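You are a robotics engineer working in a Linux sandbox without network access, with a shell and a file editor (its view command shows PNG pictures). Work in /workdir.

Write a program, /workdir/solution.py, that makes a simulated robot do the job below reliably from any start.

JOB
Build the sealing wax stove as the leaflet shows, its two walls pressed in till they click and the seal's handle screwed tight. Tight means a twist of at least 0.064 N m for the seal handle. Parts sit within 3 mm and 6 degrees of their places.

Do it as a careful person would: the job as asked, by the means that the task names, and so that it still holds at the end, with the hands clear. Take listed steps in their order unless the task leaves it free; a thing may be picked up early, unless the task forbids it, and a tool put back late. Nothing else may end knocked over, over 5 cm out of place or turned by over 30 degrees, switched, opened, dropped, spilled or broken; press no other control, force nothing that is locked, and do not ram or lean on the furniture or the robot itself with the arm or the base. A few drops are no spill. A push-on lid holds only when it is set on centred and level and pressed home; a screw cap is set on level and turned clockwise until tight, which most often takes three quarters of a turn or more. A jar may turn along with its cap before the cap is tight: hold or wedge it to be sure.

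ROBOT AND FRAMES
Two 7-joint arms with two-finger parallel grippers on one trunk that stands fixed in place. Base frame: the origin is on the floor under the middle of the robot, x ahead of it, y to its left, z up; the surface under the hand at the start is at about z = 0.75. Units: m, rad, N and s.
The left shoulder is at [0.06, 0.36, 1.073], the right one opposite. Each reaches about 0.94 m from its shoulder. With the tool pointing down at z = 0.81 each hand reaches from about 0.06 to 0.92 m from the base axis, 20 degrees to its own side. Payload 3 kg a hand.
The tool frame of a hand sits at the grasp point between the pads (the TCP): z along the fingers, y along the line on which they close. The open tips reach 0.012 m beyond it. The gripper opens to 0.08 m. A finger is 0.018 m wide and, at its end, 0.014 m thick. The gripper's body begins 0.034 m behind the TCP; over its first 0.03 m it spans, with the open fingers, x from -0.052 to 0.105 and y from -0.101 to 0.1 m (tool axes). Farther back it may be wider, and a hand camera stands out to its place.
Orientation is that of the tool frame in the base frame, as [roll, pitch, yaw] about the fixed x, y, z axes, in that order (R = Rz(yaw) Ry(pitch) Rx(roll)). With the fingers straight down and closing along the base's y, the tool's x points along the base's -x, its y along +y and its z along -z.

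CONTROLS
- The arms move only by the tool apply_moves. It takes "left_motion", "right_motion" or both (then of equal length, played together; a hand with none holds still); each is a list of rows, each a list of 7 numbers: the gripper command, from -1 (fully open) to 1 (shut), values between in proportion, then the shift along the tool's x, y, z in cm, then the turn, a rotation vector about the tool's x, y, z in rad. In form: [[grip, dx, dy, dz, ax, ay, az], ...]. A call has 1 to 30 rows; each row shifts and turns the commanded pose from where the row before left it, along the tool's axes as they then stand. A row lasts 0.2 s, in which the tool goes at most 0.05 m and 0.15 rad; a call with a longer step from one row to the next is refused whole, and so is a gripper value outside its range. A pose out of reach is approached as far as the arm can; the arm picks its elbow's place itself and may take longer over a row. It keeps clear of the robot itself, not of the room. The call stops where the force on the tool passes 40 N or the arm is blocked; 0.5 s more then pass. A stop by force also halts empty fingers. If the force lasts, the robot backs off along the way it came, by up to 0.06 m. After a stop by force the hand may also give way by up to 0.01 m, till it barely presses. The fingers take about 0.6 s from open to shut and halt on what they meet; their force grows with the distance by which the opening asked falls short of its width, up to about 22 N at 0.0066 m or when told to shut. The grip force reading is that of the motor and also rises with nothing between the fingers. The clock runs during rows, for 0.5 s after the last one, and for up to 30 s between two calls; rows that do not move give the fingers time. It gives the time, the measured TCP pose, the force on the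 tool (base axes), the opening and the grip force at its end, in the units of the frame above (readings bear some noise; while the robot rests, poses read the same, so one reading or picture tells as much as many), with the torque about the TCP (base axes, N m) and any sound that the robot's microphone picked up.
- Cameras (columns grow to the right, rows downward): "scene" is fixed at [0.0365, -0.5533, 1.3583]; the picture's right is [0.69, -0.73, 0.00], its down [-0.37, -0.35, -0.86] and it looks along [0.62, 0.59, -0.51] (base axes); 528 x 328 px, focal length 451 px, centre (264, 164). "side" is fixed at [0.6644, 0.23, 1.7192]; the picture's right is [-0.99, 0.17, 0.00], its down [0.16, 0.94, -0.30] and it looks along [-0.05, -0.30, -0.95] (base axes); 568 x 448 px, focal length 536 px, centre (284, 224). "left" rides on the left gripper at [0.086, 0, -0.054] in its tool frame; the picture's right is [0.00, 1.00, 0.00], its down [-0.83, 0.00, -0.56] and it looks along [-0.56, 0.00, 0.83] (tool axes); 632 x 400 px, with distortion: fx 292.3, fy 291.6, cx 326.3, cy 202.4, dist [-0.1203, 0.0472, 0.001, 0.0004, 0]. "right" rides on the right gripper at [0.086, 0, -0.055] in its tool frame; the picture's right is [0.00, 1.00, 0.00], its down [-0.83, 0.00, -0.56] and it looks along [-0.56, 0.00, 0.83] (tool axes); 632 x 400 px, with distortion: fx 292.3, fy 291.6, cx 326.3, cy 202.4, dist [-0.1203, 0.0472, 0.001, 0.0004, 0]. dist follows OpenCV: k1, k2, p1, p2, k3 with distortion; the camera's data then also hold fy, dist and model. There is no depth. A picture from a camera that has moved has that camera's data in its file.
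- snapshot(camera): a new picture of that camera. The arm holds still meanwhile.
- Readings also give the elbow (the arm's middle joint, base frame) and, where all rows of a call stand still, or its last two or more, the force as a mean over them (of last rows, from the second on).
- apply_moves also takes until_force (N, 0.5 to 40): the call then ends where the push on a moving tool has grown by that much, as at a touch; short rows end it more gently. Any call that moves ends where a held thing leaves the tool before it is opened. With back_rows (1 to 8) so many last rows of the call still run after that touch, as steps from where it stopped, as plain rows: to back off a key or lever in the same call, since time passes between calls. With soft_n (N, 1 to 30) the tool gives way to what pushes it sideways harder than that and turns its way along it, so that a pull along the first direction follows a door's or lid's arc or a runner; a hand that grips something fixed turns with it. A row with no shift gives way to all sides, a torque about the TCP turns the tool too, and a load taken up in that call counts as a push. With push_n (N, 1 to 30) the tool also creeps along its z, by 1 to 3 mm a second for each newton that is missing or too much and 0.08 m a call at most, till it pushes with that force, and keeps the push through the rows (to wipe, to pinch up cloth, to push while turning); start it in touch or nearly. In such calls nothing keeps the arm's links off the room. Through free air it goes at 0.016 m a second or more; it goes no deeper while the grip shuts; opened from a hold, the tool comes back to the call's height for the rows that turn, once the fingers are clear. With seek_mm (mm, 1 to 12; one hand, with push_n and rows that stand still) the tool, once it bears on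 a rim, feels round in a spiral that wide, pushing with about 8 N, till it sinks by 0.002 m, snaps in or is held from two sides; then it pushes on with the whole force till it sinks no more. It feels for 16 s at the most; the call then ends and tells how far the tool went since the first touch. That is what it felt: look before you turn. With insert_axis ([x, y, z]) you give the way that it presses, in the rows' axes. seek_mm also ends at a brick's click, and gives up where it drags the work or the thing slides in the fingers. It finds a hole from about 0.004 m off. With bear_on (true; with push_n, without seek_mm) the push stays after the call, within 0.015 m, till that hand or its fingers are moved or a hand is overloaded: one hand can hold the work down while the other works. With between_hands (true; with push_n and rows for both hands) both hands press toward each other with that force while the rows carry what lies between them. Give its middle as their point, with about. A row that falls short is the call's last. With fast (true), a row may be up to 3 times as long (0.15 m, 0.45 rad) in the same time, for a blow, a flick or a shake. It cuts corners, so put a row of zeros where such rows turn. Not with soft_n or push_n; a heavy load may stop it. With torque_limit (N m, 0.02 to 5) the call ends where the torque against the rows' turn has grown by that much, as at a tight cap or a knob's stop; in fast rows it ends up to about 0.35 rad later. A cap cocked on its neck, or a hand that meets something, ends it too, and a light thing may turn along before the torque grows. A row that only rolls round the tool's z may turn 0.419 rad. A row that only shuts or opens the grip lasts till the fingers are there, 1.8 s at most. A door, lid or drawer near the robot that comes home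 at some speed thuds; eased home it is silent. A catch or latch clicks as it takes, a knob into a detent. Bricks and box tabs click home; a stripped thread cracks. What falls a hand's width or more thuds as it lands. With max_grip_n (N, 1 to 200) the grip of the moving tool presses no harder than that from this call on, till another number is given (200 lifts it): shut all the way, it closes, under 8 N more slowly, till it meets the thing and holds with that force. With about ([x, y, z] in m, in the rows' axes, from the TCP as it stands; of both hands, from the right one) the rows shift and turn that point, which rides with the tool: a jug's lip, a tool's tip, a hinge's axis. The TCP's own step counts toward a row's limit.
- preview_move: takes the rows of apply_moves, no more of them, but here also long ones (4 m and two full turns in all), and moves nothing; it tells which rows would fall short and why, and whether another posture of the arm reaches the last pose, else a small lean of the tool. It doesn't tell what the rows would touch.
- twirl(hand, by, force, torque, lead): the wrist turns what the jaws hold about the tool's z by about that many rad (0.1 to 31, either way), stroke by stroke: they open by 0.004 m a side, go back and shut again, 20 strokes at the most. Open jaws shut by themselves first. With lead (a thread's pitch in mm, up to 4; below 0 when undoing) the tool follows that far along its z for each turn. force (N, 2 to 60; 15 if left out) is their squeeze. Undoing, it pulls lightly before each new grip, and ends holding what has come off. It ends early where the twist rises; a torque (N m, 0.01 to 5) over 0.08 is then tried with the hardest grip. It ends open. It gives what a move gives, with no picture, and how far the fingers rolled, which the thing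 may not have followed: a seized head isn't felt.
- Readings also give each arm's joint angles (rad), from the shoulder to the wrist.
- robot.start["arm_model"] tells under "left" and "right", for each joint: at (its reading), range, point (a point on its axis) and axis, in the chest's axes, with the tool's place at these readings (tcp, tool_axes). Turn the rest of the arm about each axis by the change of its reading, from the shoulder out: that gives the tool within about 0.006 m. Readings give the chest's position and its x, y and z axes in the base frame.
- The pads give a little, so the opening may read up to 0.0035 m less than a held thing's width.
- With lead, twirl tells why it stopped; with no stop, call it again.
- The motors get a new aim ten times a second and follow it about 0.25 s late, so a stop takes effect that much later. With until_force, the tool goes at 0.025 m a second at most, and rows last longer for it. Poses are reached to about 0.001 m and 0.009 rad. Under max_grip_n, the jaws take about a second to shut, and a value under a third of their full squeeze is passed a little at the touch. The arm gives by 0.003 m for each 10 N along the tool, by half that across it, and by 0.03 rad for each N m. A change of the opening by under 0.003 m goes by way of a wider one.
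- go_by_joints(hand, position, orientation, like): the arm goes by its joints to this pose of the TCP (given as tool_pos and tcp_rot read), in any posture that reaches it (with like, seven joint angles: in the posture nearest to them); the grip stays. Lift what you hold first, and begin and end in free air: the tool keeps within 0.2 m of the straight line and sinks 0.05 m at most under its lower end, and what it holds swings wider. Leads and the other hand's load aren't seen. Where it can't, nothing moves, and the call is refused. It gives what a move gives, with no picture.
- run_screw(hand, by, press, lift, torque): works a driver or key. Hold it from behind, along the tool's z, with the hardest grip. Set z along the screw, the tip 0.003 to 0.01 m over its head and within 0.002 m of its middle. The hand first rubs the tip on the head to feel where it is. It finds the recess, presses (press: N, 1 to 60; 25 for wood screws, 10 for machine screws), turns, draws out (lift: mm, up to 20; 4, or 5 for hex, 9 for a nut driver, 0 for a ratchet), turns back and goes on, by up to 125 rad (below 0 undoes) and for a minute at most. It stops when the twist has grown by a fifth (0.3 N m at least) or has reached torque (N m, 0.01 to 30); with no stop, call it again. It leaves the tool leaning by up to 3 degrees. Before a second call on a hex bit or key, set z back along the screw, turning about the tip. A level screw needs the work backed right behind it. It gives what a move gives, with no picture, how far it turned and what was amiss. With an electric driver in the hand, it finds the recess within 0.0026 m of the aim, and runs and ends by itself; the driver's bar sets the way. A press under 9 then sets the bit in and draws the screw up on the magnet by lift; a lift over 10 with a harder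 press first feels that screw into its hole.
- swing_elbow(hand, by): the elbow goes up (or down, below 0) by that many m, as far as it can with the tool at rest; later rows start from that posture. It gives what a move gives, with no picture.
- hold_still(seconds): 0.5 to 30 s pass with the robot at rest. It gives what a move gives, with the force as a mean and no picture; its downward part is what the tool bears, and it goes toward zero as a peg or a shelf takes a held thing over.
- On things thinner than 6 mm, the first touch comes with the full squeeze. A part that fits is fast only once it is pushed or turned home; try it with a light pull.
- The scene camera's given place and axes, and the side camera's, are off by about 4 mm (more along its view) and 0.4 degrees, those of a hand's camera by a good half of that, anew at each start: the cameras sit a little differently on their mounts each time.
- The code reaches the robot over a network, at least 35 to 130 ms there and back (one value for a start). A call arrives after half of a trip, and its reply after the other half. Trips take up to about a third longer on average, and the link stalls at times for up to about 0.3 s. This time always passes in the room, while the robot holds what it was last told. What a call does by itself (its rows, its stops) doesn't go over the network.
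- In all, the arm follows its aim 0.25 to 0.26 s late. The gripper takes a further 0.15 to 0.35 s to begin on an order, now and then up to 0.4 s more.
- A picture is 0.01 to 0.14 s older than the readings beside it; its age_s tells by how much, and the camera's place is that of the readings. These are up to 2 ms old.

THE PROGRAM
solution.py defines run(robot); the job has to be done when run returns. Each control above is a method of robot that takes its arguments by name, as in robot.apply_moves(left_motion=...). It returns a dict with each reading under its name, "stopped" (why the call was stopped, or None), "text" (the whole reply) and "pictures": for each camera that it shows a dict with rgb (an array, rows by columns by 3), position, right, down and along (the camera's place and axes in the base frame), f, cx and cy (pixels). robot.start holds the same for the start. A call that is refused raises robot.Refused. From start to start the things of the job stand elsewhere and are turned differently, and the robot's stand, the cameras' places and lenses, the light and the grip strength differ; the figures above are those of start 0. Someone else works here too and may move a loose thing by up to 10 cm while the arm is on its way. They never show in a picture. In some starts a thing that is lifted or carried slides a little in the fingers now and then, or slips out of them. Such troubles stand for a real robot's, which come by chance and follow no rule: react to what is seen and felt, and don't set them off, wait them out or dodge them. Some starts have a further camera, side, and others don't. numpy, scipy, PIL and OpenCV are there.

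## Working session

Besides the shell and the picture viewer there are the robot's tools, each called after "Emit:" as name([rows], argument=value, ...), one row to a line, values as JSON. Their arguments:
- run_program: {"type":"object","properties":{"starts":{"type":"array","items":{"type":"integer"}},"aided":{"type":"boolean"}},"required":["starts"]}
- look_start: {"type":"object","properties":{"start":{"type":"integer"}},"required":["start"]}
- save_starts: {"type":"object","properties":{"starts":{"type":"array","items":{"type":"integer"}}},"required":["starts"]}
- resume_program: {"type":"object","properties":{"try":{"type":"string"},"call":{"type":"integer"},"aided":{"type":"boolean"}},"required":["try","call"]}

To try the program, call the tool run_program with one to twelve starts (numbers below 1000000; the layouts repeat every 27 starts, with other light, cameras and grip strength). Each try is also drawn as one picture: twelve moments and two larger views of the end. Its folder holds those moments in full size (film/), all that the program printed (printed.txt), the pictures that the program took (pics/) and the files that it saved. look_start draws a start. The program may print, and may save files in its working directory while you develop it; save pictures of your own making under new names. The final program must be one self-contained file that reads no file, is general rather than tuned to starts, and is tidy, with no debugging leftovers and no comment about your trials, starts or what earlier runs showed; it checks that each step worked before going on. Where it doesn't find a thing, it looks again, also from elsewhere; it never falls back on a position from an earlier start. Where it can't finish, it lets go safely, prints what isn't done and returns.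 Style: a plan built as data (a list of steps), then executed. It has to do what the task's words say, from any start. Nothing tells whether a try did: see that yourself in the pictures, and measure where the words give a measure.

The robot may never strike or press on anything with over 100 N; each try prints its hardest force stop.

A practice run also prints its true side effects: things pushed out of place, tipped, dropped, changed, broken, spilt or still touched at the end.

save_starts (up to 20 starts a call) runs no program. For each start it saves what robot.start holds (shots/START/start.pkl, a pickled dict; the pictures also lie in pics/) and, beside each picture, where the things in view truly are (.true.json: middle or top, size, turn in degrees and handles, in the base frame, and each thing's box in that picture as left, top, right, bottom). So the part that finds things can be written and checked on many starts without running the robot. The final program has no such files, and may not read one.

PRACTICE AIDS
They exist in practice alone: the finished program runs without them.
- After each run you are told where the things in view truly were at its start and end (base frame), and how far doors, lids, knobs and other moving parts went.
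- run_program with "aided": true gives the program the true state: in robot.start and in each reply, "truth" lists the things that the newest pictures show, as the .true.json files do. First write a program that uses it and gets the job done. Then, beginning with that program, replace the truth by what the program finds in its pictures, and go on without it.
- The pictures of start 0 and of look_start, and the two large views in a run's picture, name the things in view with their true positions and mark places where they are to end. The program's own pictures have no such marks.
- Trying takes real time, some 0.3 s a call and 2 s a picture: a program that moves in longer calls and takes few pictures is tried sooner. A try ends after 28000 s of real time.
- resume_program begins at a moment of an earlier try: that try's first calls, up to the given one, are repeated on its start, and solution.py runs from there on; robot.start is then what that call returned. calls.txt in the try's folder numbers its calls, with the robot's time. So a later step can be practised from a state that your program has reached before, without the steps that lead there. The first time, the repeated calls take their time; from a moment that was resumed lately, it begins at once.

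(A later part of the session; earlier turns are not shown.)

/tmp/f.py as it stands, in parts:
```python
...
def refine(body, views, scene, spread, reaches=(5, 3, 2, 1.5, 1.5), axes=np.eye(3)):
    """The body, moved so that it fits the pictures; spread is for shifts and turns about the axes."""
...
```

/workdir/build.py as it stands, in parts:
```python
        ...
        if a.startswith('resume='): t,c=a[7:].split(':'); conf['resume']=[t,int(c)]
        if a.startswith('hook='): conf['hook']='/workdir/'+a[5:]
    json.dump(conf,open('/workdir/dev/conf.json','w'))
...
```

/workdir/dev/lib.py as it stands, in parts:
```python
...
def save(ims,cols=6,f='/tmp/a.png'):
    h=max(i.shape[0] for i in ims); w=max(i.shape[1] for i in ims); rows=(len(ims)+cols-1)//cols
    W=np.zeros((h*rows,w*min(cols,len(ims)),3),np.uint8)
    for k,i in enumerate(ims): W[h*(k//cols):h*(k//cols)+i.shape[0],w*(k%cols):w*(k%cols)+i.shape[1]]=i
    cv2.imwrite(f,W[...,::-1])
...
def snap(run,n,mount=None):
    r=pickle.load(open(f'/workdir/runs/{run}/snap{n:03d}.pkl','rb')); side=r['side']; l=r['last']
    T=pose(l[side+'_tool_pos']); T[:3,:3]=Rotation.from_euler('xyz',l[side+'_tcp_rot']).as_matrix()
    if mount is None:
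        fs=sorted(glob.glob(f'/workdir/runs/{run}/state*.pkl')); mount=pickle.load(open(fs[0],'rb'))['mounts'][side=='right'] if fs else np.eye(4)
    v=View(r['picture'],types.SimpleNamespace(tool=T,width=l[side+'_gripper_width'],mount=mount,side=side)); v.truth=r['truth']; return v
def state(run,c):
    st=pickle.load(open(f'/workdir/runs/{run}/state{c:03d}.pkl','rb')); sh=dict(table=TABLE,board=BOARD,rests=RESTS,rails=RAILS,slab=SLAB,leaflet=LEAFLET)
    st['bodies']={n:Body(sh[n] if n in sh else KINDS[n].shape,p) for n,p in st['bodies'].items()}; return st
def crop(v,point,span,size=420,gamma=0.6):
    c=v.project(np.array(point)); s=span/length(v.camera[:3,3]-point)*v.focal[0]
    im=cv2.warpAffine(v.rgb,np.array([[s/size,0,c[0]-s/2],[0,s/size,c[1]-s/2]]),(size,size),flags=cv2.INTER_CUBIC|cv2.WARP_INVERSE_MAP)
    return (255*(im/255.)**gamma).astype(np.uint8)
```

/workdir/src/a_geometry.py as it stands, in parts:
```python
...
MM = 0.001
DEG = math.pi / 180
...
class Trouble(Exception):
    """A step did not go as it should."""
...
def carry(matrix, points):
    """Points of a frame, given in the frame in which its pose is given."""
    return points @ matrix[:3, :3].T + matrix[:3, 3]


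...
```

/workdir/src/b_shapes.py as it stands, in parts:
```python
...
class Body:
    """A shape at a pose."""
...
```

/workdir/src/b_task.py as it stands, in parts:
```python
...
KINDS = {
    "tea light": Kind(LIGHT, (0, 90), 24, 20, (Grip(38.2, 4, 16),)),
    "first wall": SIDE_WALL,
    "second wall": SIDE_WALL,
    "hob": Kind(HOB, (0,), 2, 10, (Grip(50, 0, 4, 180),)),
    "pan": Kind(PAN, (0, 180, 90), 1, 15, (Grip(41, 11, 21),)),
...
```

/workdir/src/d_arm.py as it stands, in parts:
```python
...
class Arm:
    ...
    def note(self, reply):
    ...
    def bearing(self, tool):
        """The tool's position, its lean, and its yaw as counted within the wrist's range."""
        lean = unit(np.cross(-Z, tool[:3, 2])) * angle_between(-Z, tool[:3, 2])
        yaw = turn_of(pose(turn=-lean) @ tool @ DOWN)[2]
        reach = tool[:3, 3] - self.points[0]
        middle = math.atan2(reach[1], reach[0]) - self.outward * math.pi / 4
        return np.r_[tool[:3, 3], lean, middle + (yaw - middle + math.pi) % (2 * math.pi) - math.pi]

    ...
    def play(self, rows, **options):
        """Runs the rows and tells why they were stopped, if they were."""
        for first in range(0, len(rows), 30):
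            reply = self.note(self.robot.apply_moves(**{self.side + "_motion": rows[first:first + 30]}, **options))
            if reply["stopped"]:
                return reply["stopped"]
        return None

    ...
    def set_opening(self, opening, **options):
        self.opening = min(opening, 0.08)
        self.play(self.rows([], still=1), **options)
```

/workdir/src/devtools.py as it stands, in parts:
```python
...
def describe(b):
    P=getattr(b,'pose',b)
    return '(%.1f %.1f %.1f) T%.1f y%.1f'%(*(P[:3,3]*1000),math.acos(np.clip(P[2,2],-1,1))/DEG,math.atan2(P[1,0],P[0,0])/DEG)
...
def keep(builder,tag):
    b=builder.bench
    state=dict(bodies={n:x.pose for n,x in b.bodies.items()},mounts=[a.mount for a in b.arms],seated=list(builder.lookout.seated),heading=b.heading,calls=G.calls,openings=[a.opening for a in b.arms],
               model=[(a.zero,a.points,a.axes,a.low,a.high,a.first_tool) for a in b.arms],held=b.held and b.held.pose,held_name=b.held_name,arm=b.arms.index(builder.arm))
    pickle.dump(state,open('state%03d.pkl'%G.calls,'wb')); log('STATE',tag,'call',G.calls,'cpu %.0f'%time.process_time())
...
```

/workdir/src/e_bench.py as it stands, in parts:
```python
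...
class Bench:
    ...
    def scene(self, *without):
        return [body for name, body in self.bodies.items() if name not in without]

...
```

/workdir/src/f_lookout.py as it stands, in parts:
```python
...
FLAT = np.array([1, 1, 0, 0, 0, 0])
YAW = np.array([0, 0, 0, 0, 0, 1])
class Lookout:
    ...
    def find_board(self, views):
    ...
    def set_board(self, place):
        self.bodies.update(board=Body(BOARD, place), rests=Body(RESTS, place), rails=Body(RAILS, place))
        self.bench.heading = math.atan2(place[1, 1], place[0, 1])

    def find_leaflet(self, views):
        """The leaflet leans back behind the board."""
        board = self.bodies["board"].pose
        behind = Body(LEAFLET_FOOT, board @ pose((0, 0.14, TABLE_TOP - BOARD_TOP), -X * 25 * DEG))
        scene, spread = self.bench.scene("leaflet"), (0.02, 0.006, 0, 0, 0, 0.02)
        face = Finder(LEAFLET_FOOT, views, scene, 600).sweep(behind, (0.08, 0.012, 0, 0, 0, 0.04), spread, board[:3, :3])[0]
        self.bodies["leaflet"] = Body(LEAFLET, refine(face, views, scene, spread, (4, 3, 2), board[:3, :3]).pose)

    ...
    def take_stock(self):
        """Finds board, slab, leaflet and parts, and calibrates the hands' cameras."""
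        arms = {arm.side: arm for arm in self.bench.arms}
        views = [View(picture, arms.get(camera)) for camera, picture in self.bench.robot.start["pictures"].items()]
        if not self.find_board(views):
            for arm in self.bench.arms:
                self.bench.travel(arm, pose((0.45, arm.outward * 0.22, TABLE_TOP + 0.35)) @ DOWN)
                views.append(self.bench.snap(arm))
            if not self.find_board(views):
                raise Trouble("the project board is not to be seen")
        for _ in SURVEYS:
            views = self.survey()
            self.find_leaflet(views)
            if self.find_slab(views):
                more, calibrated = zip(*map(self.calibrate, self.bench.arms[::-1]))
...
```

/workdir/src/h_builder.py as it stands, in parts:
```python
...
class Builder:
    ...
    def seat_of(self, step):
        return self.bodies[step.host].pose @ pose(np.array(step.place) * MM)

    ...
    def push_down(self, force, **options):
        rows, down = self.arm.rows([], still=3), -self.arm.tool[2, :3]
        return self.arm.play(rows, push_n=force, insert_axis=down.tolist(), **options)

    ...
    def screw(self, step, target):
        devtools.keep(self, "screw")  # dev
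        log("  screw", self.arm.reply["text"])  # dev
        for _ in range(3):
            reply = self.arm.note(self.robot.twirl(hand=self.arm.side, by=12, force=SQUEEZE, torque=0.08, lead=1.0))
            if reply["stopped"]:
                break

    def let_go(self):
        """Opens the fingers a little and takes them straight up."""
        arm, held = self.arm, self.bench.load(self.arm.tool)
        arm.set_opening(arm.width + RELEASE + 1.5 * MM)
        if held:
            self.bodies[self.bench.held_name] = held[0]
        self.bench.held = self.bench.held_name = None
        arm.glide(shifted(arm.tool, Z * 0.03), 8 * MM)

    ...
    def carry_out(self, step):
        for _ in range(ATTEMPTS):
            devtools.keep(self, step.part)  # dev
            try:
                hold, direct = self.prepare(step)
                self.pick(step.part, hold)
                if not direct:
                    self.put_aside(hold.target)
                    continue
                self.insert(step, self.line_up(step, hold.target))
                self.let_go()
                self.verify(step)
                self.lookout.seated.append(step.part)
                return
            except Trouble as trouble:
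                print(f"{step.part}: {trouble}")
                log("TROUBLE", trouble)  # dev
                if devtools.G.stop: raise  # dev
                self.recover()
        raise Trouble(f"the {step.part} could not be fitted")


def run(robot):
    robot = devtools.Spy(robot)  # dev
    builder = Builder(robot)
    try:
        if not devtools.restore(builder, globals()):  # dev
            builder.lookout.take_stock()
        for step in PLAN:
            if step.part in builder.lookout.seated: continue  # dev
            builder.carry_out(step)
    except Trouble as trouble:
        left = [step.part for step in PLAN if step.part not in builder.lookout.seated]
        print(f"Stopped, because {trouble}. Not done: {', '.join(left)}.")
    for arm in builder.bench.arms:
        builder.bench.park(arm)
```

View /workdir/runs/012_start9/film.png

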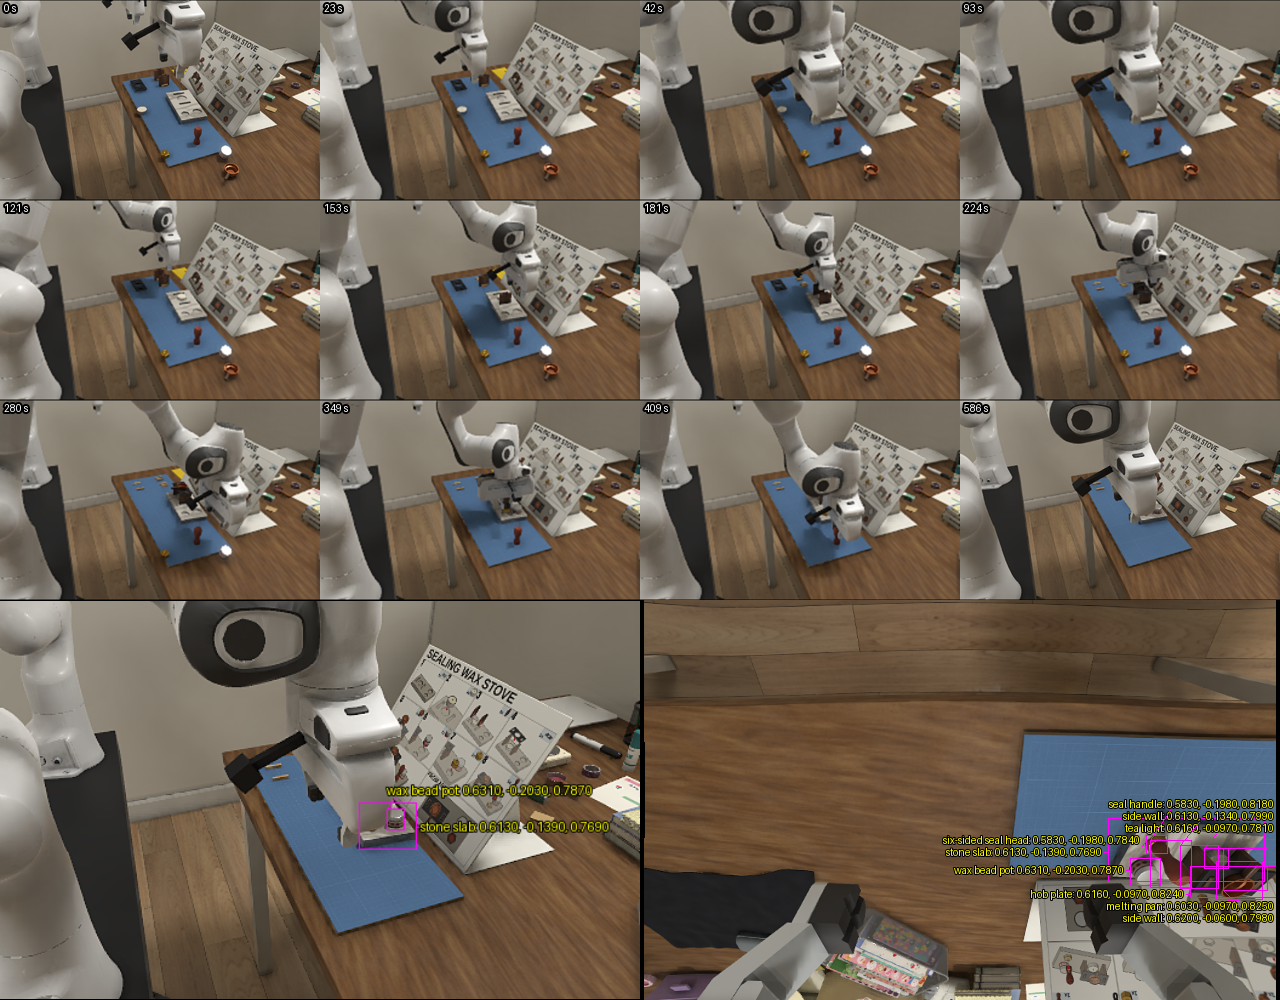

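```bash
cd /workdir/dev; python - <<'E'
from lib import *
r='012_start9'; st=state(r,298); head=st['bodies']['seal head']
ims=[crop(snap(r,n),carry(head.pose,np.array([0,0,0.02])),0.07,400,0.6) for n in (27,38,39,40)]
save(ims,4)
for n in (27,38,39,40): print([ (t['name'],t['centre'],t.get('size'),t['tilt']) for t in snap(r,n).truth if 'seal' in t['name']])
E
```

```text
[('six-sided seal head', [0.583, -0.199, 0.784], [0.029, 0.025, 0.023], 0), ('seal handle', [0.56, -0.338, 0.79], [0.025, 0.025, 0.062], 0)]
[('six-sided seal head', [0.583, -0.199, 0.784], [0.029, 0.025, 0.023], 0), ('seal handle', [0.583, -0.198, 0.836], [0.025, 0.025, 0.062], 0)]
[('six-sided seal head', [0.583, -0.198, 0.784], [0.029, 0.025, 0.023], 0), ('seal handle', [0.583, -0.198, 0.818], [0.025, 0.025, 0.062], 0)]
[('six-sided seal head', [0.583, -0.198, 0.784], [0.029, 0.025, 0.023], 0), ('seal handle', [0.583, -0.198, 0.818], [0.025, 0.025, 0.062], 0)]
```

View /tmp/a.png

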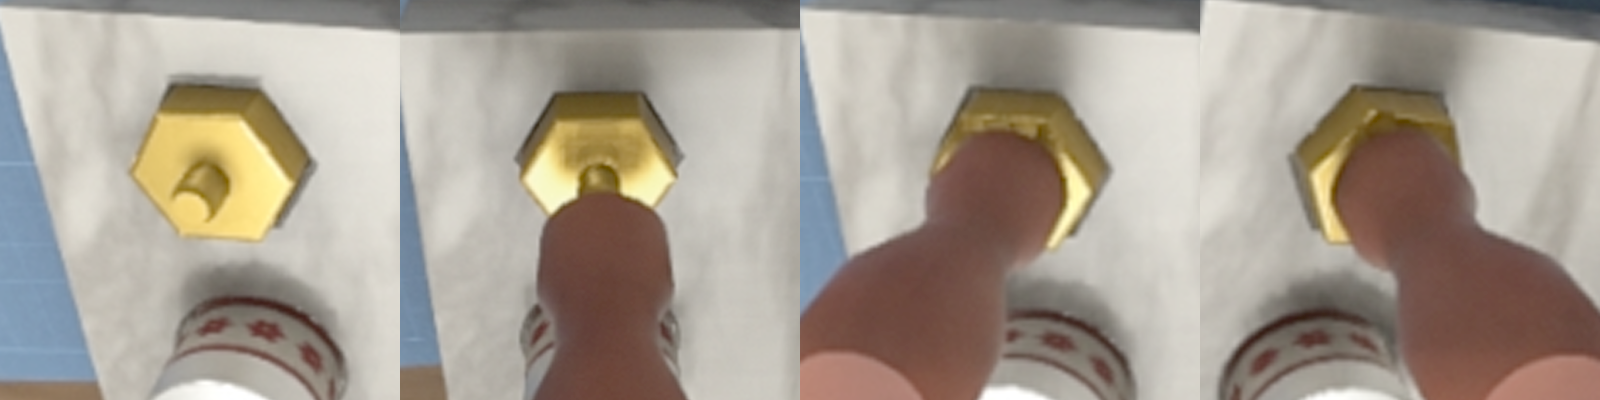

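```bash
cd /workdir; cat > dev/h1.py <<'E'
def st(tag,r=None):
    r=r or arm.reply
    t=[x for x in r.get('truth',[]) if x['name']=='seal handle']
    print(tag,'z%.1f'%(arm.tool[2,3]*1000),'yaw%.0f'%(arm.bearing(arm.tool)[6]/DEG),'F',r['right_force'],'M',r['right_torque'],(r['stopped'] or '')[:110],[l for l in r['text'].splitlines() if l.startswith(('heard','fingers','strokes'))],t and (t[0]['centre'][2],t[0]['yaw']))
st('start')
B.push_down(5,seek_mm=3); st('seek')
def turn(a,**k):
    n=int(abs(a)/0.14)+1
    arm.play([[1-arm.opening/0.04,0,0,0,0,0,a/n]]*n,**k)
turn(-3.5,push_n=3); st('back')
for stroke in range(5):
    for k in range(3):
        turn(1.7,push_n=3,torque_limit=0.08); st('  turn')
        if arm.reply['stopped']: break
    if arm.reply['stopped']: break
    arm.set_opening(0.034); turn(-5.1); arm.set_opening(0); st('regrip')
arm.note(robot.hold_still(seconds=2)); st('hold')
print(arm.reply['text'])
B.let_go()
raise Trouble('end')
E
python build.py dev resume=012_start9:298 hook=dev/h1.py
```

```text
dev 1671 lines
```

Emit:
resume_program(try="012_start9", call=298, aided=true)

```text
start 9: the program ran to its end; ended at 594 s after 41 calls; force stops 1, the hardest at 40 N; side effects: stove grip on the floor; picture: runs/013_start9/film.png
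truly, at the start (base frame, m): stone slab middle [0.613, -0.139, 0.769], turned -95.0 degrees; tea light middle [0.445, -0.109, 0.767], turned 137.0 degrees; hob plate middle [0.49, 0.085, 0.769], turned -90.0 degrees; melting pan middle [0.586, -0.489, 0.76], turned -55.0 degrees; wax bead pot middle [0.615, -0.418, 0.768], turned 155.0 degrees; six-sided seal head middle [0.44, -0.356, 0.77], turned -45.0 degrees; side wall middle [0.6, 0.115, 0.788], turned -90.0 degrees; side wall middle [0.6, 0.055, 0.788], turned -90.0 degrees; seal handle middle [0.56, -0.338, 0.79], turned 87.0 degrees; blue project board middle [0.545, -0.12, 0.759], turned -90.0 degrees; index card middle [0.74, 0.14, 0.751], turned -87.0 degrees; wax stove leaflet middle [0.785, -0.14, 0.883], turned -90.0 degrees
truly, at the end (base frame, m): stone slab middle [0.614, -0.135, 0.769], turned -95.0 degrees; tea light middle [0.617, -0.093, 0.781], turned -128.0 degrees; hob plate middle [0.64, 0.004, 0.777], turned -95.0 degrees; melting pan middle [0.629, 0.014, 0.778], turned -128.0 degrees; wax bead pot middle [0.633, -0.199, 0.787], turned 49.0 degrees; six-sided seal head middle [0.44, -0.356, 0.77], turned -46.0 degrees; side wall middle [0.657, -0.119, 0.783], turned 10.0 degrees; side wall middle [0.628, -0.013, 0.773], turned 85.0 degrees; seal handle middle [0.242, -0.104, 0.03], turned -151.0 degrees
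truly, parts that move: wax warmer switch slides from 0 (shut) to 12 (open) mm: 0 at the start, 0 to 0 on the way, 0 at the end
145.0)
  turn z839.4 yaw1 F [-0.5, -0.4, 2.5] M [0.02, -0.01, 0.0]  ['heard: pop'] (0.81, 154.0)
  turn z839.9 yaw-96 F [0.4, 1.4, 3.7] M [-0.03, -0.05, 0.02]  [] (0.81, 167.0)
regrip z839.1 yaw196 F [0.1, -0.2, -0.4] M [-0.03, -0.03, 0.0]  [] (0.03, -157.0)
  turn z823.0 yaw99 F [0.1, 0.1, 0.0] M [-0.02, -0.03, -0.03]  [] (0.03, -156.0)
  turn z807.4 yaw1 F [-3.0, -0.5, 2.5] M [0.02, 0.01, 0.03]  [] (0.03, -156.0)
  turn z803.0 yaw-96 F [0.2, -0.1, 0.6] M [0.04, 0.01, -0.01]  [] (0.03, -155.0)
regrip z804.0 yaw196 F [0.4, 0.1, 0.1] M [-0.01, 0.05, 0.0]  [] (0.03, -153.0)
  turn z790.6 yaw99 F [2.6, 0.3, 4.2] M [-0.05, -0.02, 0.0]  [] (0.03, -153.0)
  turn z790.7 yaw1 F [2.8, 1.2, 3.4] M [-0.04, -0.08, 0.04]  [] (0.03, -152.0)
  turn z790.9 yaw-96 F [0.4, 2.1, 5.5] M [0.01, -0.07, 0.04]  [] (0.03, -152.0)
regrip z790.5 yaw196 F [0.4, -3.9, 4.5] M [-0.09, -0.01, -0.05]  [] (0.03, -151.0)
  turn z790.7 yaw99 F [1.5, -0.4, 2.3] M [-0.01, -0.06, 0.04]  [] (0.03, -151.0)
  turn z790.8 yaw2 F [2.1, 0.7, 2.0] M [-0.05, -0.06, -0.01]  [] (0.03, -151.0)
  turn z790.8 yaw-96 F [0.5, 2.1, 3.2] M [-0.03, -0.05, 0.04]  [] (0.03, -151.0)
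regrip z790.9 yaw196 F [0.8, 0.2, -0.3] M [0.0, 0.0, 0.01]  [] (0.03, -151.0)
  turn z790.7 yaw99 F [1.0, -1.3, 3.8] M [-0.07, 0.0, -0.03]  [] (0.03, -151.0)
  turn z790.7 yaw1 F [1.5, 0.8, 3.3] M [-0.02, -0.03, 0.01]  [] (0.03, -151.0)
  turn z790.7 yaw-96 F [-1.4, 0.3, 2.7] M [0.03, 0.0, 0.0]  [] (0.03, -151.0)
regrip z791.0 yaw197 F [0.3, -2.5, 3.4] M [-0.06, -0.07, -0.02]  [] (0.03, -151.0)
hold z791.0 yaw197 F [0.4, -2.9, 3.5] M [-0.08, -0.05, -0.02]  [] (0.03, -151.0)
clock: 584.0
left_tool_pos: [0.4002, 0.4613, 1.0187]
left_tcp_rot: [-3.14, 0.0, 3.136]
left_force: [-1.4, 0.4, 0.4]
left_mean force: [0.05, -0.21, -0.12]
left_torque: [0.0, 0.01, -0.01]
left_gripper_width: 0.08
left_gripper_force: 0.0
left_joint angles: [0.253, -0.62, -0.543, 2.73, -0.365, 0.993, -0.003]
left_elbow: [-0.0506, 0.431, 1.3749]
right_tool_pos: [0.5951, -0.1354, 0.791]
right_tcp_rot: [-3.136, 0.003, 0.288]
right_force: [0.4, -2.9, 3.5]
right_mean force: [0.4, -3.01, 3.5]
right_torque: [-0.08, -0.05, -0.02]
right_gripper_width: 0.0
right_gripper_force: 6.4
right_joint angles: [-0.278, 0.71, 0.656, 2.042, -0.721, 0.637, -2.562]
right_elbow: [0.3173, -0.3819, 1.2727]
chest position: [-0.0001, 0.0002, 1.073]
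chest axes: [[1.0, 0.0, 0.0001], [0.0, 1.0, 0.0], [-0.0001, 0.0, 1.0]]
stops so far: 1, the hardest at 40 N
Stopped, because end. Not done: seal handle.
```

```bash
cd /workdir; head -5 runs/013_start9/printed.txt | cut -c1-250; sed -n '1,2p;125,128p;297,299p;$p' runs/012_start9/calls.txt; echo; sed -n '296,300p' runs/013_start9/calls.txt; ls runs/013_start9 runs/013_start9/film
```

```text
start z853.0 yaw-5 F [-0.4, 0.4, 2.9] M [0.01, 0.02, 0.02] stopped in row 4 (right hand): the force on the tool changed by as much as was asked; the commanded pose now l [] (0.81, 87.0)
seek z852.9 yaw-6 F [-0.6, -0.9, 5.7] M [-0.09, 0.08, -0.02]  [] (0.81, 85.0)
back z838.8 yaw196 F [-1.0, 0.6, 1.6] M [-0.02, 0.01, 0.02]  [] (0.81, 125.0)
  turn z840.0 yaw99 F [-0.1, 3.6, 3.9] M [0.06, -0.07, 0.02]  ['heard: snap'] (0.809, 145.0)
  turn z839.4 yaw1 F [-0.5, -0.4, 2.5] M [0.02, -0.01, 0.0]  ['heard: pop'] (0.81, 154.0)
1 2.5 s preview_move
2 4.1 s apply_moves
125 190.0 s apply_moves
126 190.2 s snapshot
127 191.1 s preview_move
128 193.8 s apply_moves
297 423.0 s apply_moves
298 424.5 s apply_moves
299 477.4 s twirl
310 585.6 s apply_moves

296 434.6 s apply_moves
297 435.6 s apply_moves
298 436.9 s apply_moves
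299 453.8 s apply_moves
300 459.4 s apply_moves
runs/013_start9:
calls.txt
film
film.png
log.txt
printed.txt
solution.py

runs/013_start9/film:
00_190s.png
01_212s.png
02_237s.png
03_264s.png
04_295s.png
05_329s.png
06_348s.png
07_393s.png
08_437s.png
09_490s.png
10_544s.png
11_594s.png
```

View /workdir/runs/013_start9/film.png

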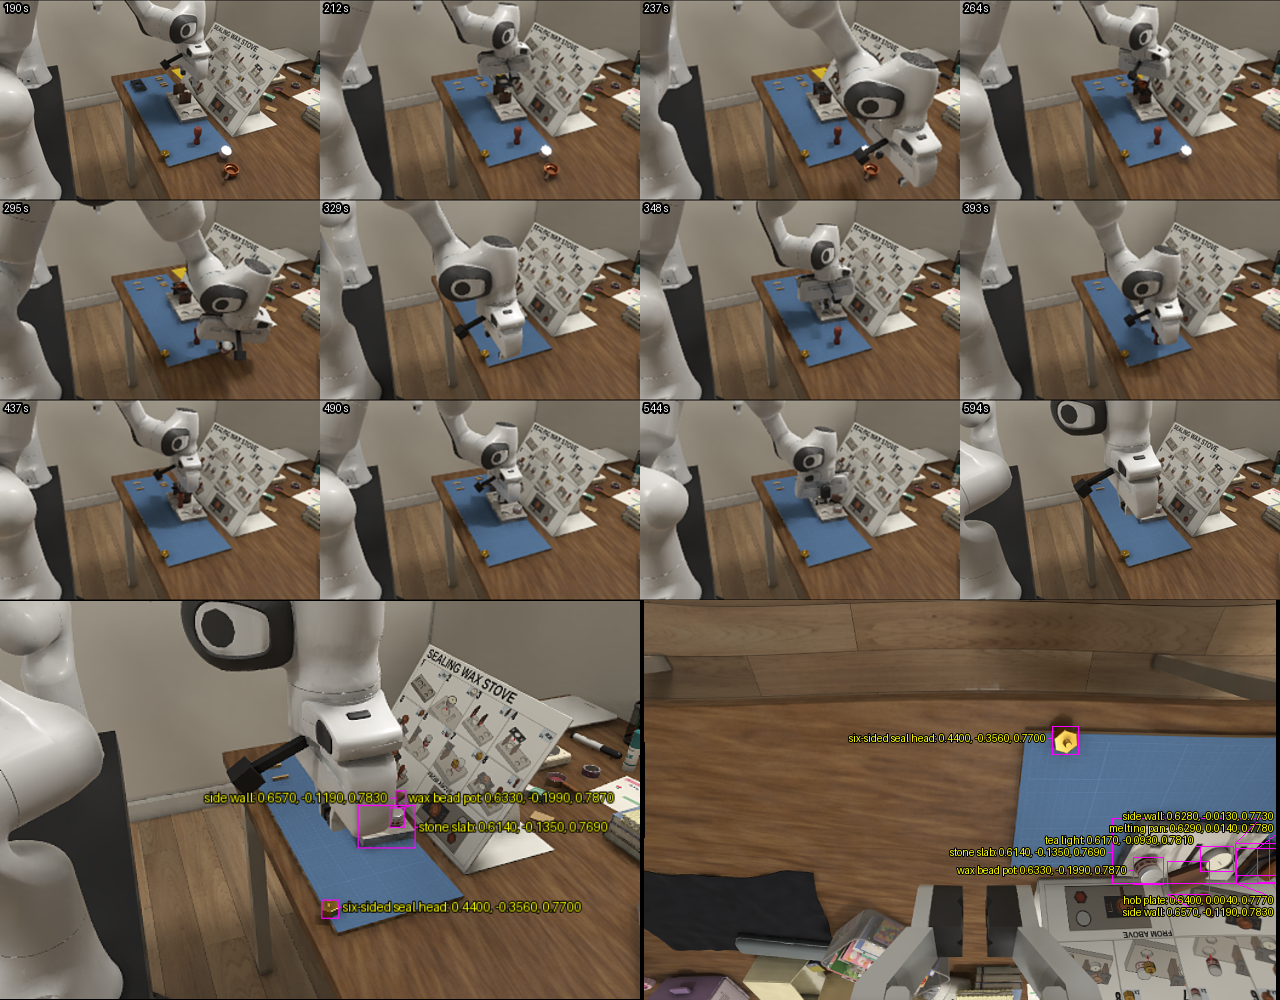

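```bash
cd /workdir
cat > dev/h1.py <<'E'
import os
mode=os.getcwd().split('start')[-1]; sd=arm.side
def st(tag,r=None):
    r=r or arm.reply
    v=B.bench.snap(arm)
    t=devtools.G.truth.get('seal handle'); h=devtools.G.truth.get('six-sided seal head')
    log('EXP',tag,'z%.1f'%(arm.tool[2,3]*1000),'yaw%.0f'%(arm.bearing(arm.tool)[6]/DEG),'F',r[sd+'_force'],'M',r[sd+'_torque'],(r['stopped'] or '')[:110],[l for l in r['text'].splitlines() if not l.startswith(('left','right','chest','clock','stopped'))],t and (t[0]['centre'][2],t[0]['yaw']),h and (h[0]['centre'][2],h[0]['yaw']))
st('start')
B.push_down(5,seek_mm=3); st('seek')
def turn(a,**k):
    n=int(abs(a)/0.14)+1
    arm.play([[1-arm.opening/0.04,0,0,0,0,0,a/n]]*n,**k)
if mode=='14':
    turn(-1.2,push_n=3); st('back')
    lim=0.08; stops=0
    for stroke in range(16):
        turn(2.6,push_n=3,torque_limit=lim); st('turn lim %.2f'%lim)
        back=arm.bearing(arm.tool)[6]
        if arm.reply['stopped']:
            lim+=0.06; stops+=1
        if stops>5 or 'crack' in ' '.join(robot.sounds): break
        arm.set_opening(0.034); turn(back-1.2); arm.set_opening(0,max_grip_n=200 if stops else 15)
else:
    lim=0.08; stops=0
    for k in range(14):
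        arm.note(robot.twirl(hand=sd,by=4,force=15,torque=lim,lead=1.25)); st('twirl %.2f'%lim)
        if arm.reply['stopped'] or 'tight' in arm.reply['text'] or 'twist' in arm.reply['text']: lim+=0.04; stops+=1
        if stops>6 or 'crack' in ' '.join(robot.sounds): break
E
cd src; python - <<'E'
s=open('h_builder.py').read()
a=s.index('        devtools.keep(self, "screw")'); b=s.index('    def let_go')
s=s[:a]+'''        exec(open("/workdir/dev/h1.py").read(), dict(globals(), B=self, arm=self.arm, robot=self.robot))  # dev

'''+s[b:]
s=s.replace("if step.part in builder.lookout.seated: continue  # dev","if step.part in builder.lookout.seated or step.part not in devtools.CONF.get('only', step.part): continue  # dev")
s=s.replace('''                self.lookout.seated.append(step.part)
''','''                self.bodies[step.part] = Body(KINDS[step.part].shape, self.seat_of(step))
                self.lookout.seated.append(step.part)
''')
open('h_builder.py','w').write(s)
s=open('../build.py').read()
s=s.replace("        if a.startswith('hook=')","        if a.startswith('only='): conf['only']=a[5:]\n        if a.startswith('hook=')")
open('../build.py','w').write(s)
E
cd ..; python build.py dev "only=seal head,seal handle"
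```

```text
dev 1667 lines
```

Emit:
run_program(starts=[14,20], aided=true)

```text
start 14: the program crashed; ended at 42 s after 36 calls; force stops 0; side effects: none; picture: runs/014_start14/film.png
truly, at the start (base frame, m): stone slab middle [0.676, 0.102, 0.769], turned -88.0 degrees; tea light middle [0.625, -0.082, 0.767], turned -126.0 degrees; hob plate middle [0.583, 0.303, 0.769], turned -88.0 degrees; melting pan middle [0.532, -0.062, 0.765], turned -2.0 degrees; wax bead pot middle [0.75, -0.032, 0.773], turned 120.0 degrees; six-sided seal head middle [0.573, 0.222, 0.77], turned 43.0 degrees; side wall middle [0.691, 0.337, 0.788], turned -88.0 degrees; side wall middle [0.694, 0.277, 0.788], turned -88.0 degrees; seal handle middle [0.66, -0.163, 0.79], turned 106.0 degrees; blue project board middle [0.646, 0.1, 0.759], turned -88.0 degrees; wax stove leaflet middle [0.885, 0.06, 0.883], turned -90.0 degrees; index card middle [0.84, 0.34, 0.751], turned -87.0 degrees
truly, at the end (base frame, m): stone slab middle [0.676, 0.102, 0.769], turned -88.0 degrees; tea light middle [0.625, -0.082, 0.767], turned -126.0 degrees; hob plate middle [0.583, 0.303, 0.769], turned -88.0 degrees; melting pan middle [0.532, -0.062, 0.765], turned -2.0 degrees; wax bead pot middle [0.75, -0.032, 0.773], turned 120.0 degrees; six-sided seal head middle [0.573, 0.222, 0.77], turned 43.0 degrees; side wall middle [0.691, 0.337, 0.788], turned -88.0 degrees; side wall middle [0.694, 0.277, 0.788], turned -88.0 degrees; seal handle middle [0.66, -0.163, 0.79], turned 106.0 degrees; blue project board middle [0.646, 0.1, 0.759], turned -88.0 degrees; wax stove leaflet middle [0.885, 0.06, 0.883], turned -90.0 degrees; index card middle [0.84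, 0.34, 0.751], turned -87.0 degrees; index card middle [0.96, 0.34, 0.751], turned -90.0 degrees
Stopped, because no free way for the left hand. Not done: tea light, first wall, second wall, hob, pan, pot, seal head, seal handle.
Traceback (most recent call last):
  File "solution.py", line 1666, in run
    builder.bench.park(arm)
    ~~~~~~~~~~~~~~~~~~^^^^^
  File "solution.py", line 1030, in park
    arm.play(arm.rows(self.route(arm, rest)))
                      ~~~~~~~~~~^^^^^^^^^^^
  File "solution.py", line 992, in route
    raise Trouble(f"no free way for the {arm.side} hand")
<run_path>.Trouble: no free way for the left hand

start 20: the program crashed; ended at 65 s after 43 calls; force stops 0; side effects: none; picture: runs/014_start20/film.png
truly, at the start (base frame, m): stone slab middle [0.682, -0.074, 0.769], turned -91.0 degrees; tea light middle [0.533, -0.1, 0.764], turned -42.0 degrees; hob plate middle [0.602, 0.133, 0.769], turned -91.0 degrees; melting pan middle [0.539, -0.215, 0.771], turned 78.0 degrees; wax bead pot middle [0.507, -0.348, 0.764], turned 109.0 degrees; six-sided seal head middle [0.626, -0.222, 0.77], turned -36.0 degrees; side wall middle [0.712, 0.16, 0.788], turned -91.0 degrees; side wall middle [0.711, 0.1, 0.788], turned -91.0 degrees; seal handle middle [0.748, -0.295, 0.79], turned -142.0 degrees; index card middle [0.84, 0.19, 0.751], turned -87.0 degrees; blue project board middle [0.652, -0.074, 0.759], turned -91.0 degrees; index card middle [0.96, 0.19, 0.751], turned -90.0 degrees; wax stove leaflet middle [0.893, -0.094, 0.883], turned -89.0 degrees
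truly, at the end (base frame, m): stone slab middle [0.682, -0.074, 0.769], turned -91.0 degrees; tea light middle [0.533, -0.1, 0.764], turned -42.0 degrees; hob plate middle [0.602, 0.133, 0.769], turned -91.0 degrees; melting pan middle [0.539, -0.215, 0.771], turned 78.0 degrees; wax bead pot middle [0.507, -0.348, 0.764], turned 109.0 degrees; six-sided seal head middle [0.626, -0.222, 0.77], turned -36.0 degrees; side wall middle [0.712, 0.16, 0.788], turned -91.0 degrees; side wall middle [0.711, 0.1, 0.788], turned -91.0 degrees; seal handle middle [0.748, -0.295, 0.79], turned -142.0 degrees; blue project board middle [0.652, -0.074, 0.759], turned -91.0 degrees; wax stove leaflet middle [0.893, -0.094, 0.883], turned -89.0 degrees; index card middle [0.84, 0.19, 0.751], turned -87.0 degrees; index card middle [0.96, 0.19, 0.751], turned -90.0 degrees
Stopped, because the right hand does not get to its place. Not done: tea light, first wall, second wall, hob, pan, pot, seal head, seal handle.
Traceback (most recent call last):
  File "solution.py", line 1666, in run
    builder.bench.park(arm)
    ~~~~~~~~~~~~~~~~~~^^^^^
  File "solution.py", line 1030, in park
    arm.play(arm.rows(self.route(arm, rest)))
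                      ~~~~~~~~~~^^^^^^^^^^^
  File "solution.py", line 992, in route
    raise Trouble(f"no free way for the {arm.side} hand")
<run_path>.Trouble: no free way for the left hand
```

```bash
cd /workdir; for s in 14 20; do cut -c1-260 runs/014_start$s/log.txt | tail -22; tail -5 runs/014_start$s/calls.txt; done
```

```text
  16.2 c17 s5 slab support [0.42 0.62]
  29.4 c26 s8 mount right [ 0.3  1.1  5.3  0.2 -0.3 -1.9 -0.1  0.2  1.2] [np.float64(0.64), np.float64(0.61), np.float64(0.67)]
  42.4 c36 s11 mount left [ 0.1  0.6 -4.4 -0.4  2.4  0.7  3.5 -2.1  0.2] [np.float64(0.67), np.float64(0.63), np.float64(0.65)]
  42.4 c36 s11   candidate hob 0.0 (255.4 190.6 766.7) T0.0 y-93.5
  42.4 c36 s11   candidate hob -0.0 (114.4 -296.9 750.1) T0.4 y-110.8
  42.4 c36 s11   candidate hob 0.0 (161.9 -451.4 750.1) T0.0 y78.4
  42.4 c36 s11   candidate hob 0.0 (168.4 -400.6 750.1) T0.0 y-22.0
  42.4 c36 s11   candidate first wall 0.0 (364.3 152.9 758.7) T0.0 y-93.5
  42.4 c36 s11   candidate first wall 0.0 (367.9 212.8 758.7) T0.0 y-93.5
  42.4 c36 s11   candidate first wall -0.0 (103.6 -269.0 750.2) T1.6 y-10.5
  42.4 c36 s11   candidate second wall 0.0 (364.3 152.9 758.7) T0.0 y-93.5
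  42.4 c36 s11   candidate second wall 0.0 (367.9 212.8 758.7) T0.0 y-93.5
  42.4 c36 s11   candidate second wall 0.0 (118.3 -276.4 750.0) T0.0 y-150.2
  42.4 c36 s11   candidate tea light 0.0 (167.0 -352.4 749.5) T0.0 y27.6
  42.4 c36 s11   candidate tea light 0.0 (136.4 -304.1 750.0) T0.0 y118.6
  42.4 c36 s11   candidate hob 0.0 (255.4 190.6 766.7) T0.0 y-93.5
  42.4 c36 s11   candidate hob 0.0 (255.4 190.6 766.7) T0.0 y-93.5
  42.4 c36 s11   candidate hob 0.0 (255.4 190.6 766.7) T0.0 y-93.5
  42.4 c36 s11   candidate hob 0.0 (255.4 190.6 766.7) T0.0 y-93.5
  42.4 c36 s11   candidate hob 0.0 (255.4 190.6 766.7) T0.0 y-93.5
32 39.9 s apply_moves
33 39.9 s snapshot
34 40.0 s preview_move
35 42.4 s apply_moves
36 42.4 s snapshot
  16.0 c17 s5 slab support [0.27 0.4 ]
  29.2 c26 s8 mount right [-1.3  0.1  1.  -1.5  1.1 -7.2  4.3 -1.1 -0.6] [np.float64(0.65), np.float64(0.54), np.float64(0.62)]
  42.5 c36 s11 mount left [-0.6 -0.4 -1.9  1.9 -1.5 -0.6  2.  -2.8 -1.2] [np.float64(0.73), np.float64(0.59), np.float64(0.63)]
  42.5 c36 s11   candidate hob 0.0 (296.5 188.1 766.7) T0.0 y-96.9
  42.5 c36 s11   candidate first wall 0.0 (402.9 144.0 758.7) T0.0 y-96.9
  42.5 c36 s11   candidate first wall 0.0 (410.2 203.6 758.7) T0.0 y-96.9
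  42.5 c36 s11   candidate second wall 0.0 (402.9 144.0 758.7) T0.0 y-96.9
  42.5 c36 s11   candidate second wall 0.0 (410.2 203.6 758.7) T0.0 y-96.9
  42.5 c36 s11   candidate hob 0.0 (296.5 188.1 766.7) T0.0 y-96.9
  42.5 c36 s11   candidate hob 0.0 (296.5 188.1 766.7) T0.0 y-96.9
  42.5 c36 s11   candidate hob 0.0 (296.5 188.1 766.7) T0.0 y-96.9
  42.5 c36 s11   candidate hob 0.0 (296.5 188.1 766.7) T0.0 y-96.9
  42.5 c37 s11    preview: right hand would fall short: row 11, 12, 13, 14, 15, 16, 17, 18, 19, 20, 21, 22 (row 11: the arm would meet the robot's body; short by 0.006 m and 0.07 rad; no clear posture reaches the last pose from
  55.1 c38 s11    > swing r {'by': 0.3}   z1019.9 F [0.2, 0.1, 0.8] M [0.0, -0.02, -0.01] w80.2
  55.1 c39 s11    preview: right hand would fall short: row 11, 12, 13, 14, 15, 16, 17, 18, 19, 20, 21, 22 (row 11: the arm would meet the robot's body; short by 0.006 m and 0.07 rad; no clear posture reaches the last pose from
  57.2 c41 s11    > go_by r {'position': [0.4, -0.46, 1.02], 'like': [-0.29, -0.54, -0.0, 2.74, 0.0, 0.94, -0.29], 'orientation': [3.14, 0.0, 3.14]}   z1019.7 F [0.2, 0.1, 0.5] M [0.01, 0.02, 0.02] w80.2
39 55.3 s preview_move
40 56.1 s apply_moves
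41 57.2 s go_by_joints
42 60.4 s apply_moves
43 65.0 s apply_moves
```

View /workdir/runs/014_start20/film.png

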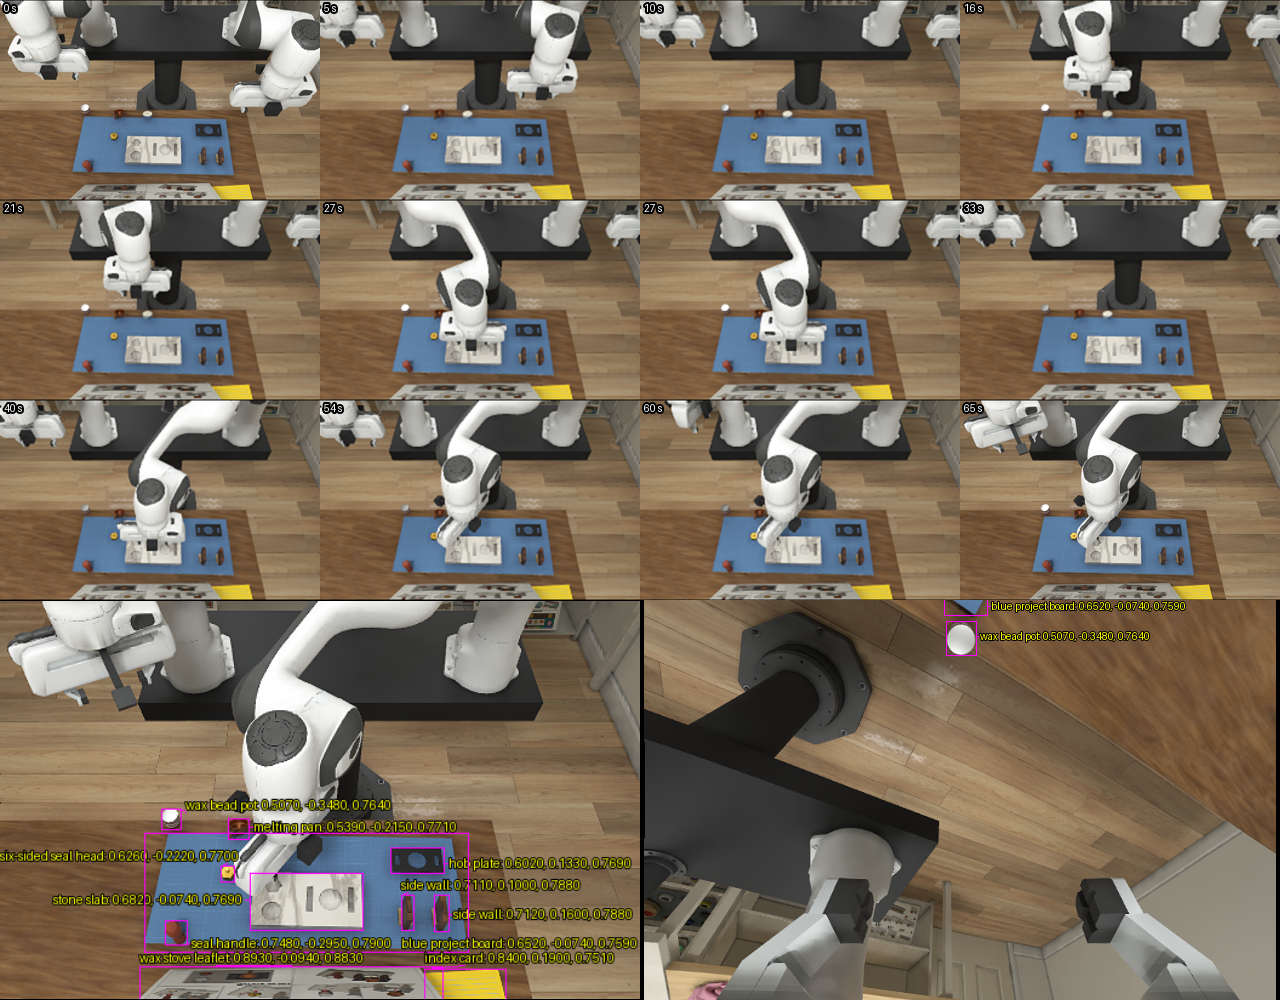

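```bash
cd /workdir/src; python - <<'E'
s=open('f_lookout.py').read()
s=s.replace('''        self.find_board(views)
        self.find_leaflet(views)
        doubtful''','''        self.set_board(refine(self.bodies["board"], views, self.bench.scene("board"), 5 * MM * FLAT + 0.02 * YAW, (6, 4, 3)).pose)
        log("board", describe(self.bodies["board"]))  # dev
        self.find_leaflet(views)
        log("leaflet", describe(self.bodies["leaflet"]))  # dev
        doubtful''')
open('f_lookout.py','w').write(s)
E
cd ..; python build.py dev "only=seal head,seal handle"
```

```text
dev 1669 lines
```

Emit:
run_program(starts=[14,20], aided=true)

```text
start 14: the program ran to its end; ended at 554 s after 240 calls; force stops 0; side effects: none; picture: runs/015_start14/film.png
truly, at the start (base frame, m): stone slab middle [0.676, 0.102, 0.769], turned -88.0 degrees; tea light middle [0.625, -0.082, 0.767], turned -126.0 degrees; hob plate middle [0.583, 0.303, 0.769], turned -88.0 degrees; melting pan middle [0.532, -0.062, 0.765], turned -2.0 degrees; wax bead pot middle [0.75, -0.032, 0.773], turned 120.0 degrees; six-sided seal head middle [0.573, 0.222, 0.77], turned 43.0 degrees; side wall middle [0.691, 0.337, 0.788], turned -88.0 degrees; side wall middle [0.694, 0.277, 0.788], turned -88.0 degrees; seal handle middle [0.66, -0.163, 0.79], turned 106.0 degrees; blue project board middle [0.646, 0.1, 0.759], turned -88.0 degrees; wax stove leaflet middle [0.885, 0.06, 0.883], turned -90.0 degrees; index card middle [0.84, 0.34, 0.751], turned -87.0 degrees
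truly, at the end (base frame, m): stone slab middle [0.676, 0.102, 0.769], turned -88.0 degrees; tea light middle [0.625, -0.082, 0.767], turned -126.0 degrees; hob plate middle [0.583, 0.303, 0.769], turned -88.0 degrees; melting pan middle [0.532, -0.062, 0.765], turned -2.0 degrees; wax bead pot middle [0.75, -0.032, 0.773], turned 120.0 degrees; six-sided seal head middle [0.655, 0.039, 0.784], turned -28.0 degrees; side wall middle [0.691, 0.337, 0.788], turned -88.0 degrees; side wall middle [0.694, 0.277, 0.788], turned -88.0 degrees; seal handle middle [0.66, -0.163, 0.79], turned 106.0 degrees
truly, parts that move: print key slides from 0 (shut) to 2 (open) mm: -0 at the start, -0 to -0 on the way, -0 at the end; printer power switch slides from 0 (shut) to 12 (open) mm: 0 at the start, 0 to 0 on the way, 0 at the end
seal head: the seal head does not go into its seat
seal head: the fingers did not close on the seal head as they should
seal head: the fingers did not close on the seal head as they should
seal head: the fingers did not close on the seal head as they should
seal head: the fingers did not close on the seal head as they should
seal head: the seal head is no longer where it was
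seal head: the seal head is no longer where it was
Stopped, because the seal head could not be fitted. Not done: tea light, first wall, second wall, hob, pan, pot, seal head, seal handle.

start 20: the program ran to its end; ended at 229 s after 182 calls; force stops 0; side effects: none; picture: runs/015_start20/film.png
truly, at the start (base frame, m): stone slab middle [0.682, -0.074, 0.769], turned -91.0 degrees; tea light middle [0.533, -0.1, 0.764], turned -42.0 degrees; hob plate middle [0.602, 0.133, 0.769], turned -91.0 degrees; melting pan middle [0.539, -0.215, 0.771], turned 78.0 degrees; wax bead pot middle [0.507, -0.348, 0.764], turned 109.0 degrees; six-sided seal head middle [0.626, -0.222, 0.77], turned -36.0 degrees; side wall middle [0.712, 0.16, 0.788], turned -91.0 degrees; side wall middle [0.711, 0.1, 0.788], turned -91.0 degrees; seal handle middle [0.748, -0.295, 0.79], turned -142.0 degrees; index card middle [0.84, 0.19, 0.751], turned -87.0 degrees; blue project board middle [0.652, -0.074, 0.759], turned -91.0 degrees; index card middle [0.96, 0.19, 0.751], turned -90.0 degrees; wax stove leaflet middle [0.893, -0.094, 0.883], turned -89.0 degrees
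truly, at the end (base frame, m): stone slab middle [0.682, -0.074, 0.769], turned -91.0 degrees; tea light middle [0.533, -0.1, 0.764], turned -42.0 degrees; hob plate middle [0.602, 0.133, 0.769], turned -91.0 degrees; melting pan middle [0.539, -0.215, 0.771], turned 78.0 degrees; wax bead pot middle [0.507, -0.348, 0.764], turned 109.0 degrees; six-sided seal head middle [0.657, -0.135, 0.784], turned -32.0 degrees; side wall middle [0.712, 0.16, 0.788], turned -91.0 degrees; side wall middle [0.711, 0.1, 0.788], turned -91.0 degrees; seal handle middle [0.668, -0.219, 0.771], turned 39.0 degrees
seal handle: the right hand was stopped on its way: stopped in row 10 (right hand): the held thing left the tool; the commanded pose is now the measured one
seal handle: no hand can get at the seal handle
seal handle: no hand can get at the seal handle
seal handle: no hand can get at the seal handle
seal handle: no hand can get at the seal handle
seal handle: no hand can get at the seal handle
seal handle: no hand can get at the seal handle
Stopped, because the seal handle could not be fitted. Not done: tea light, first wall, second wall, hob, pan, pot, seal handle.
```

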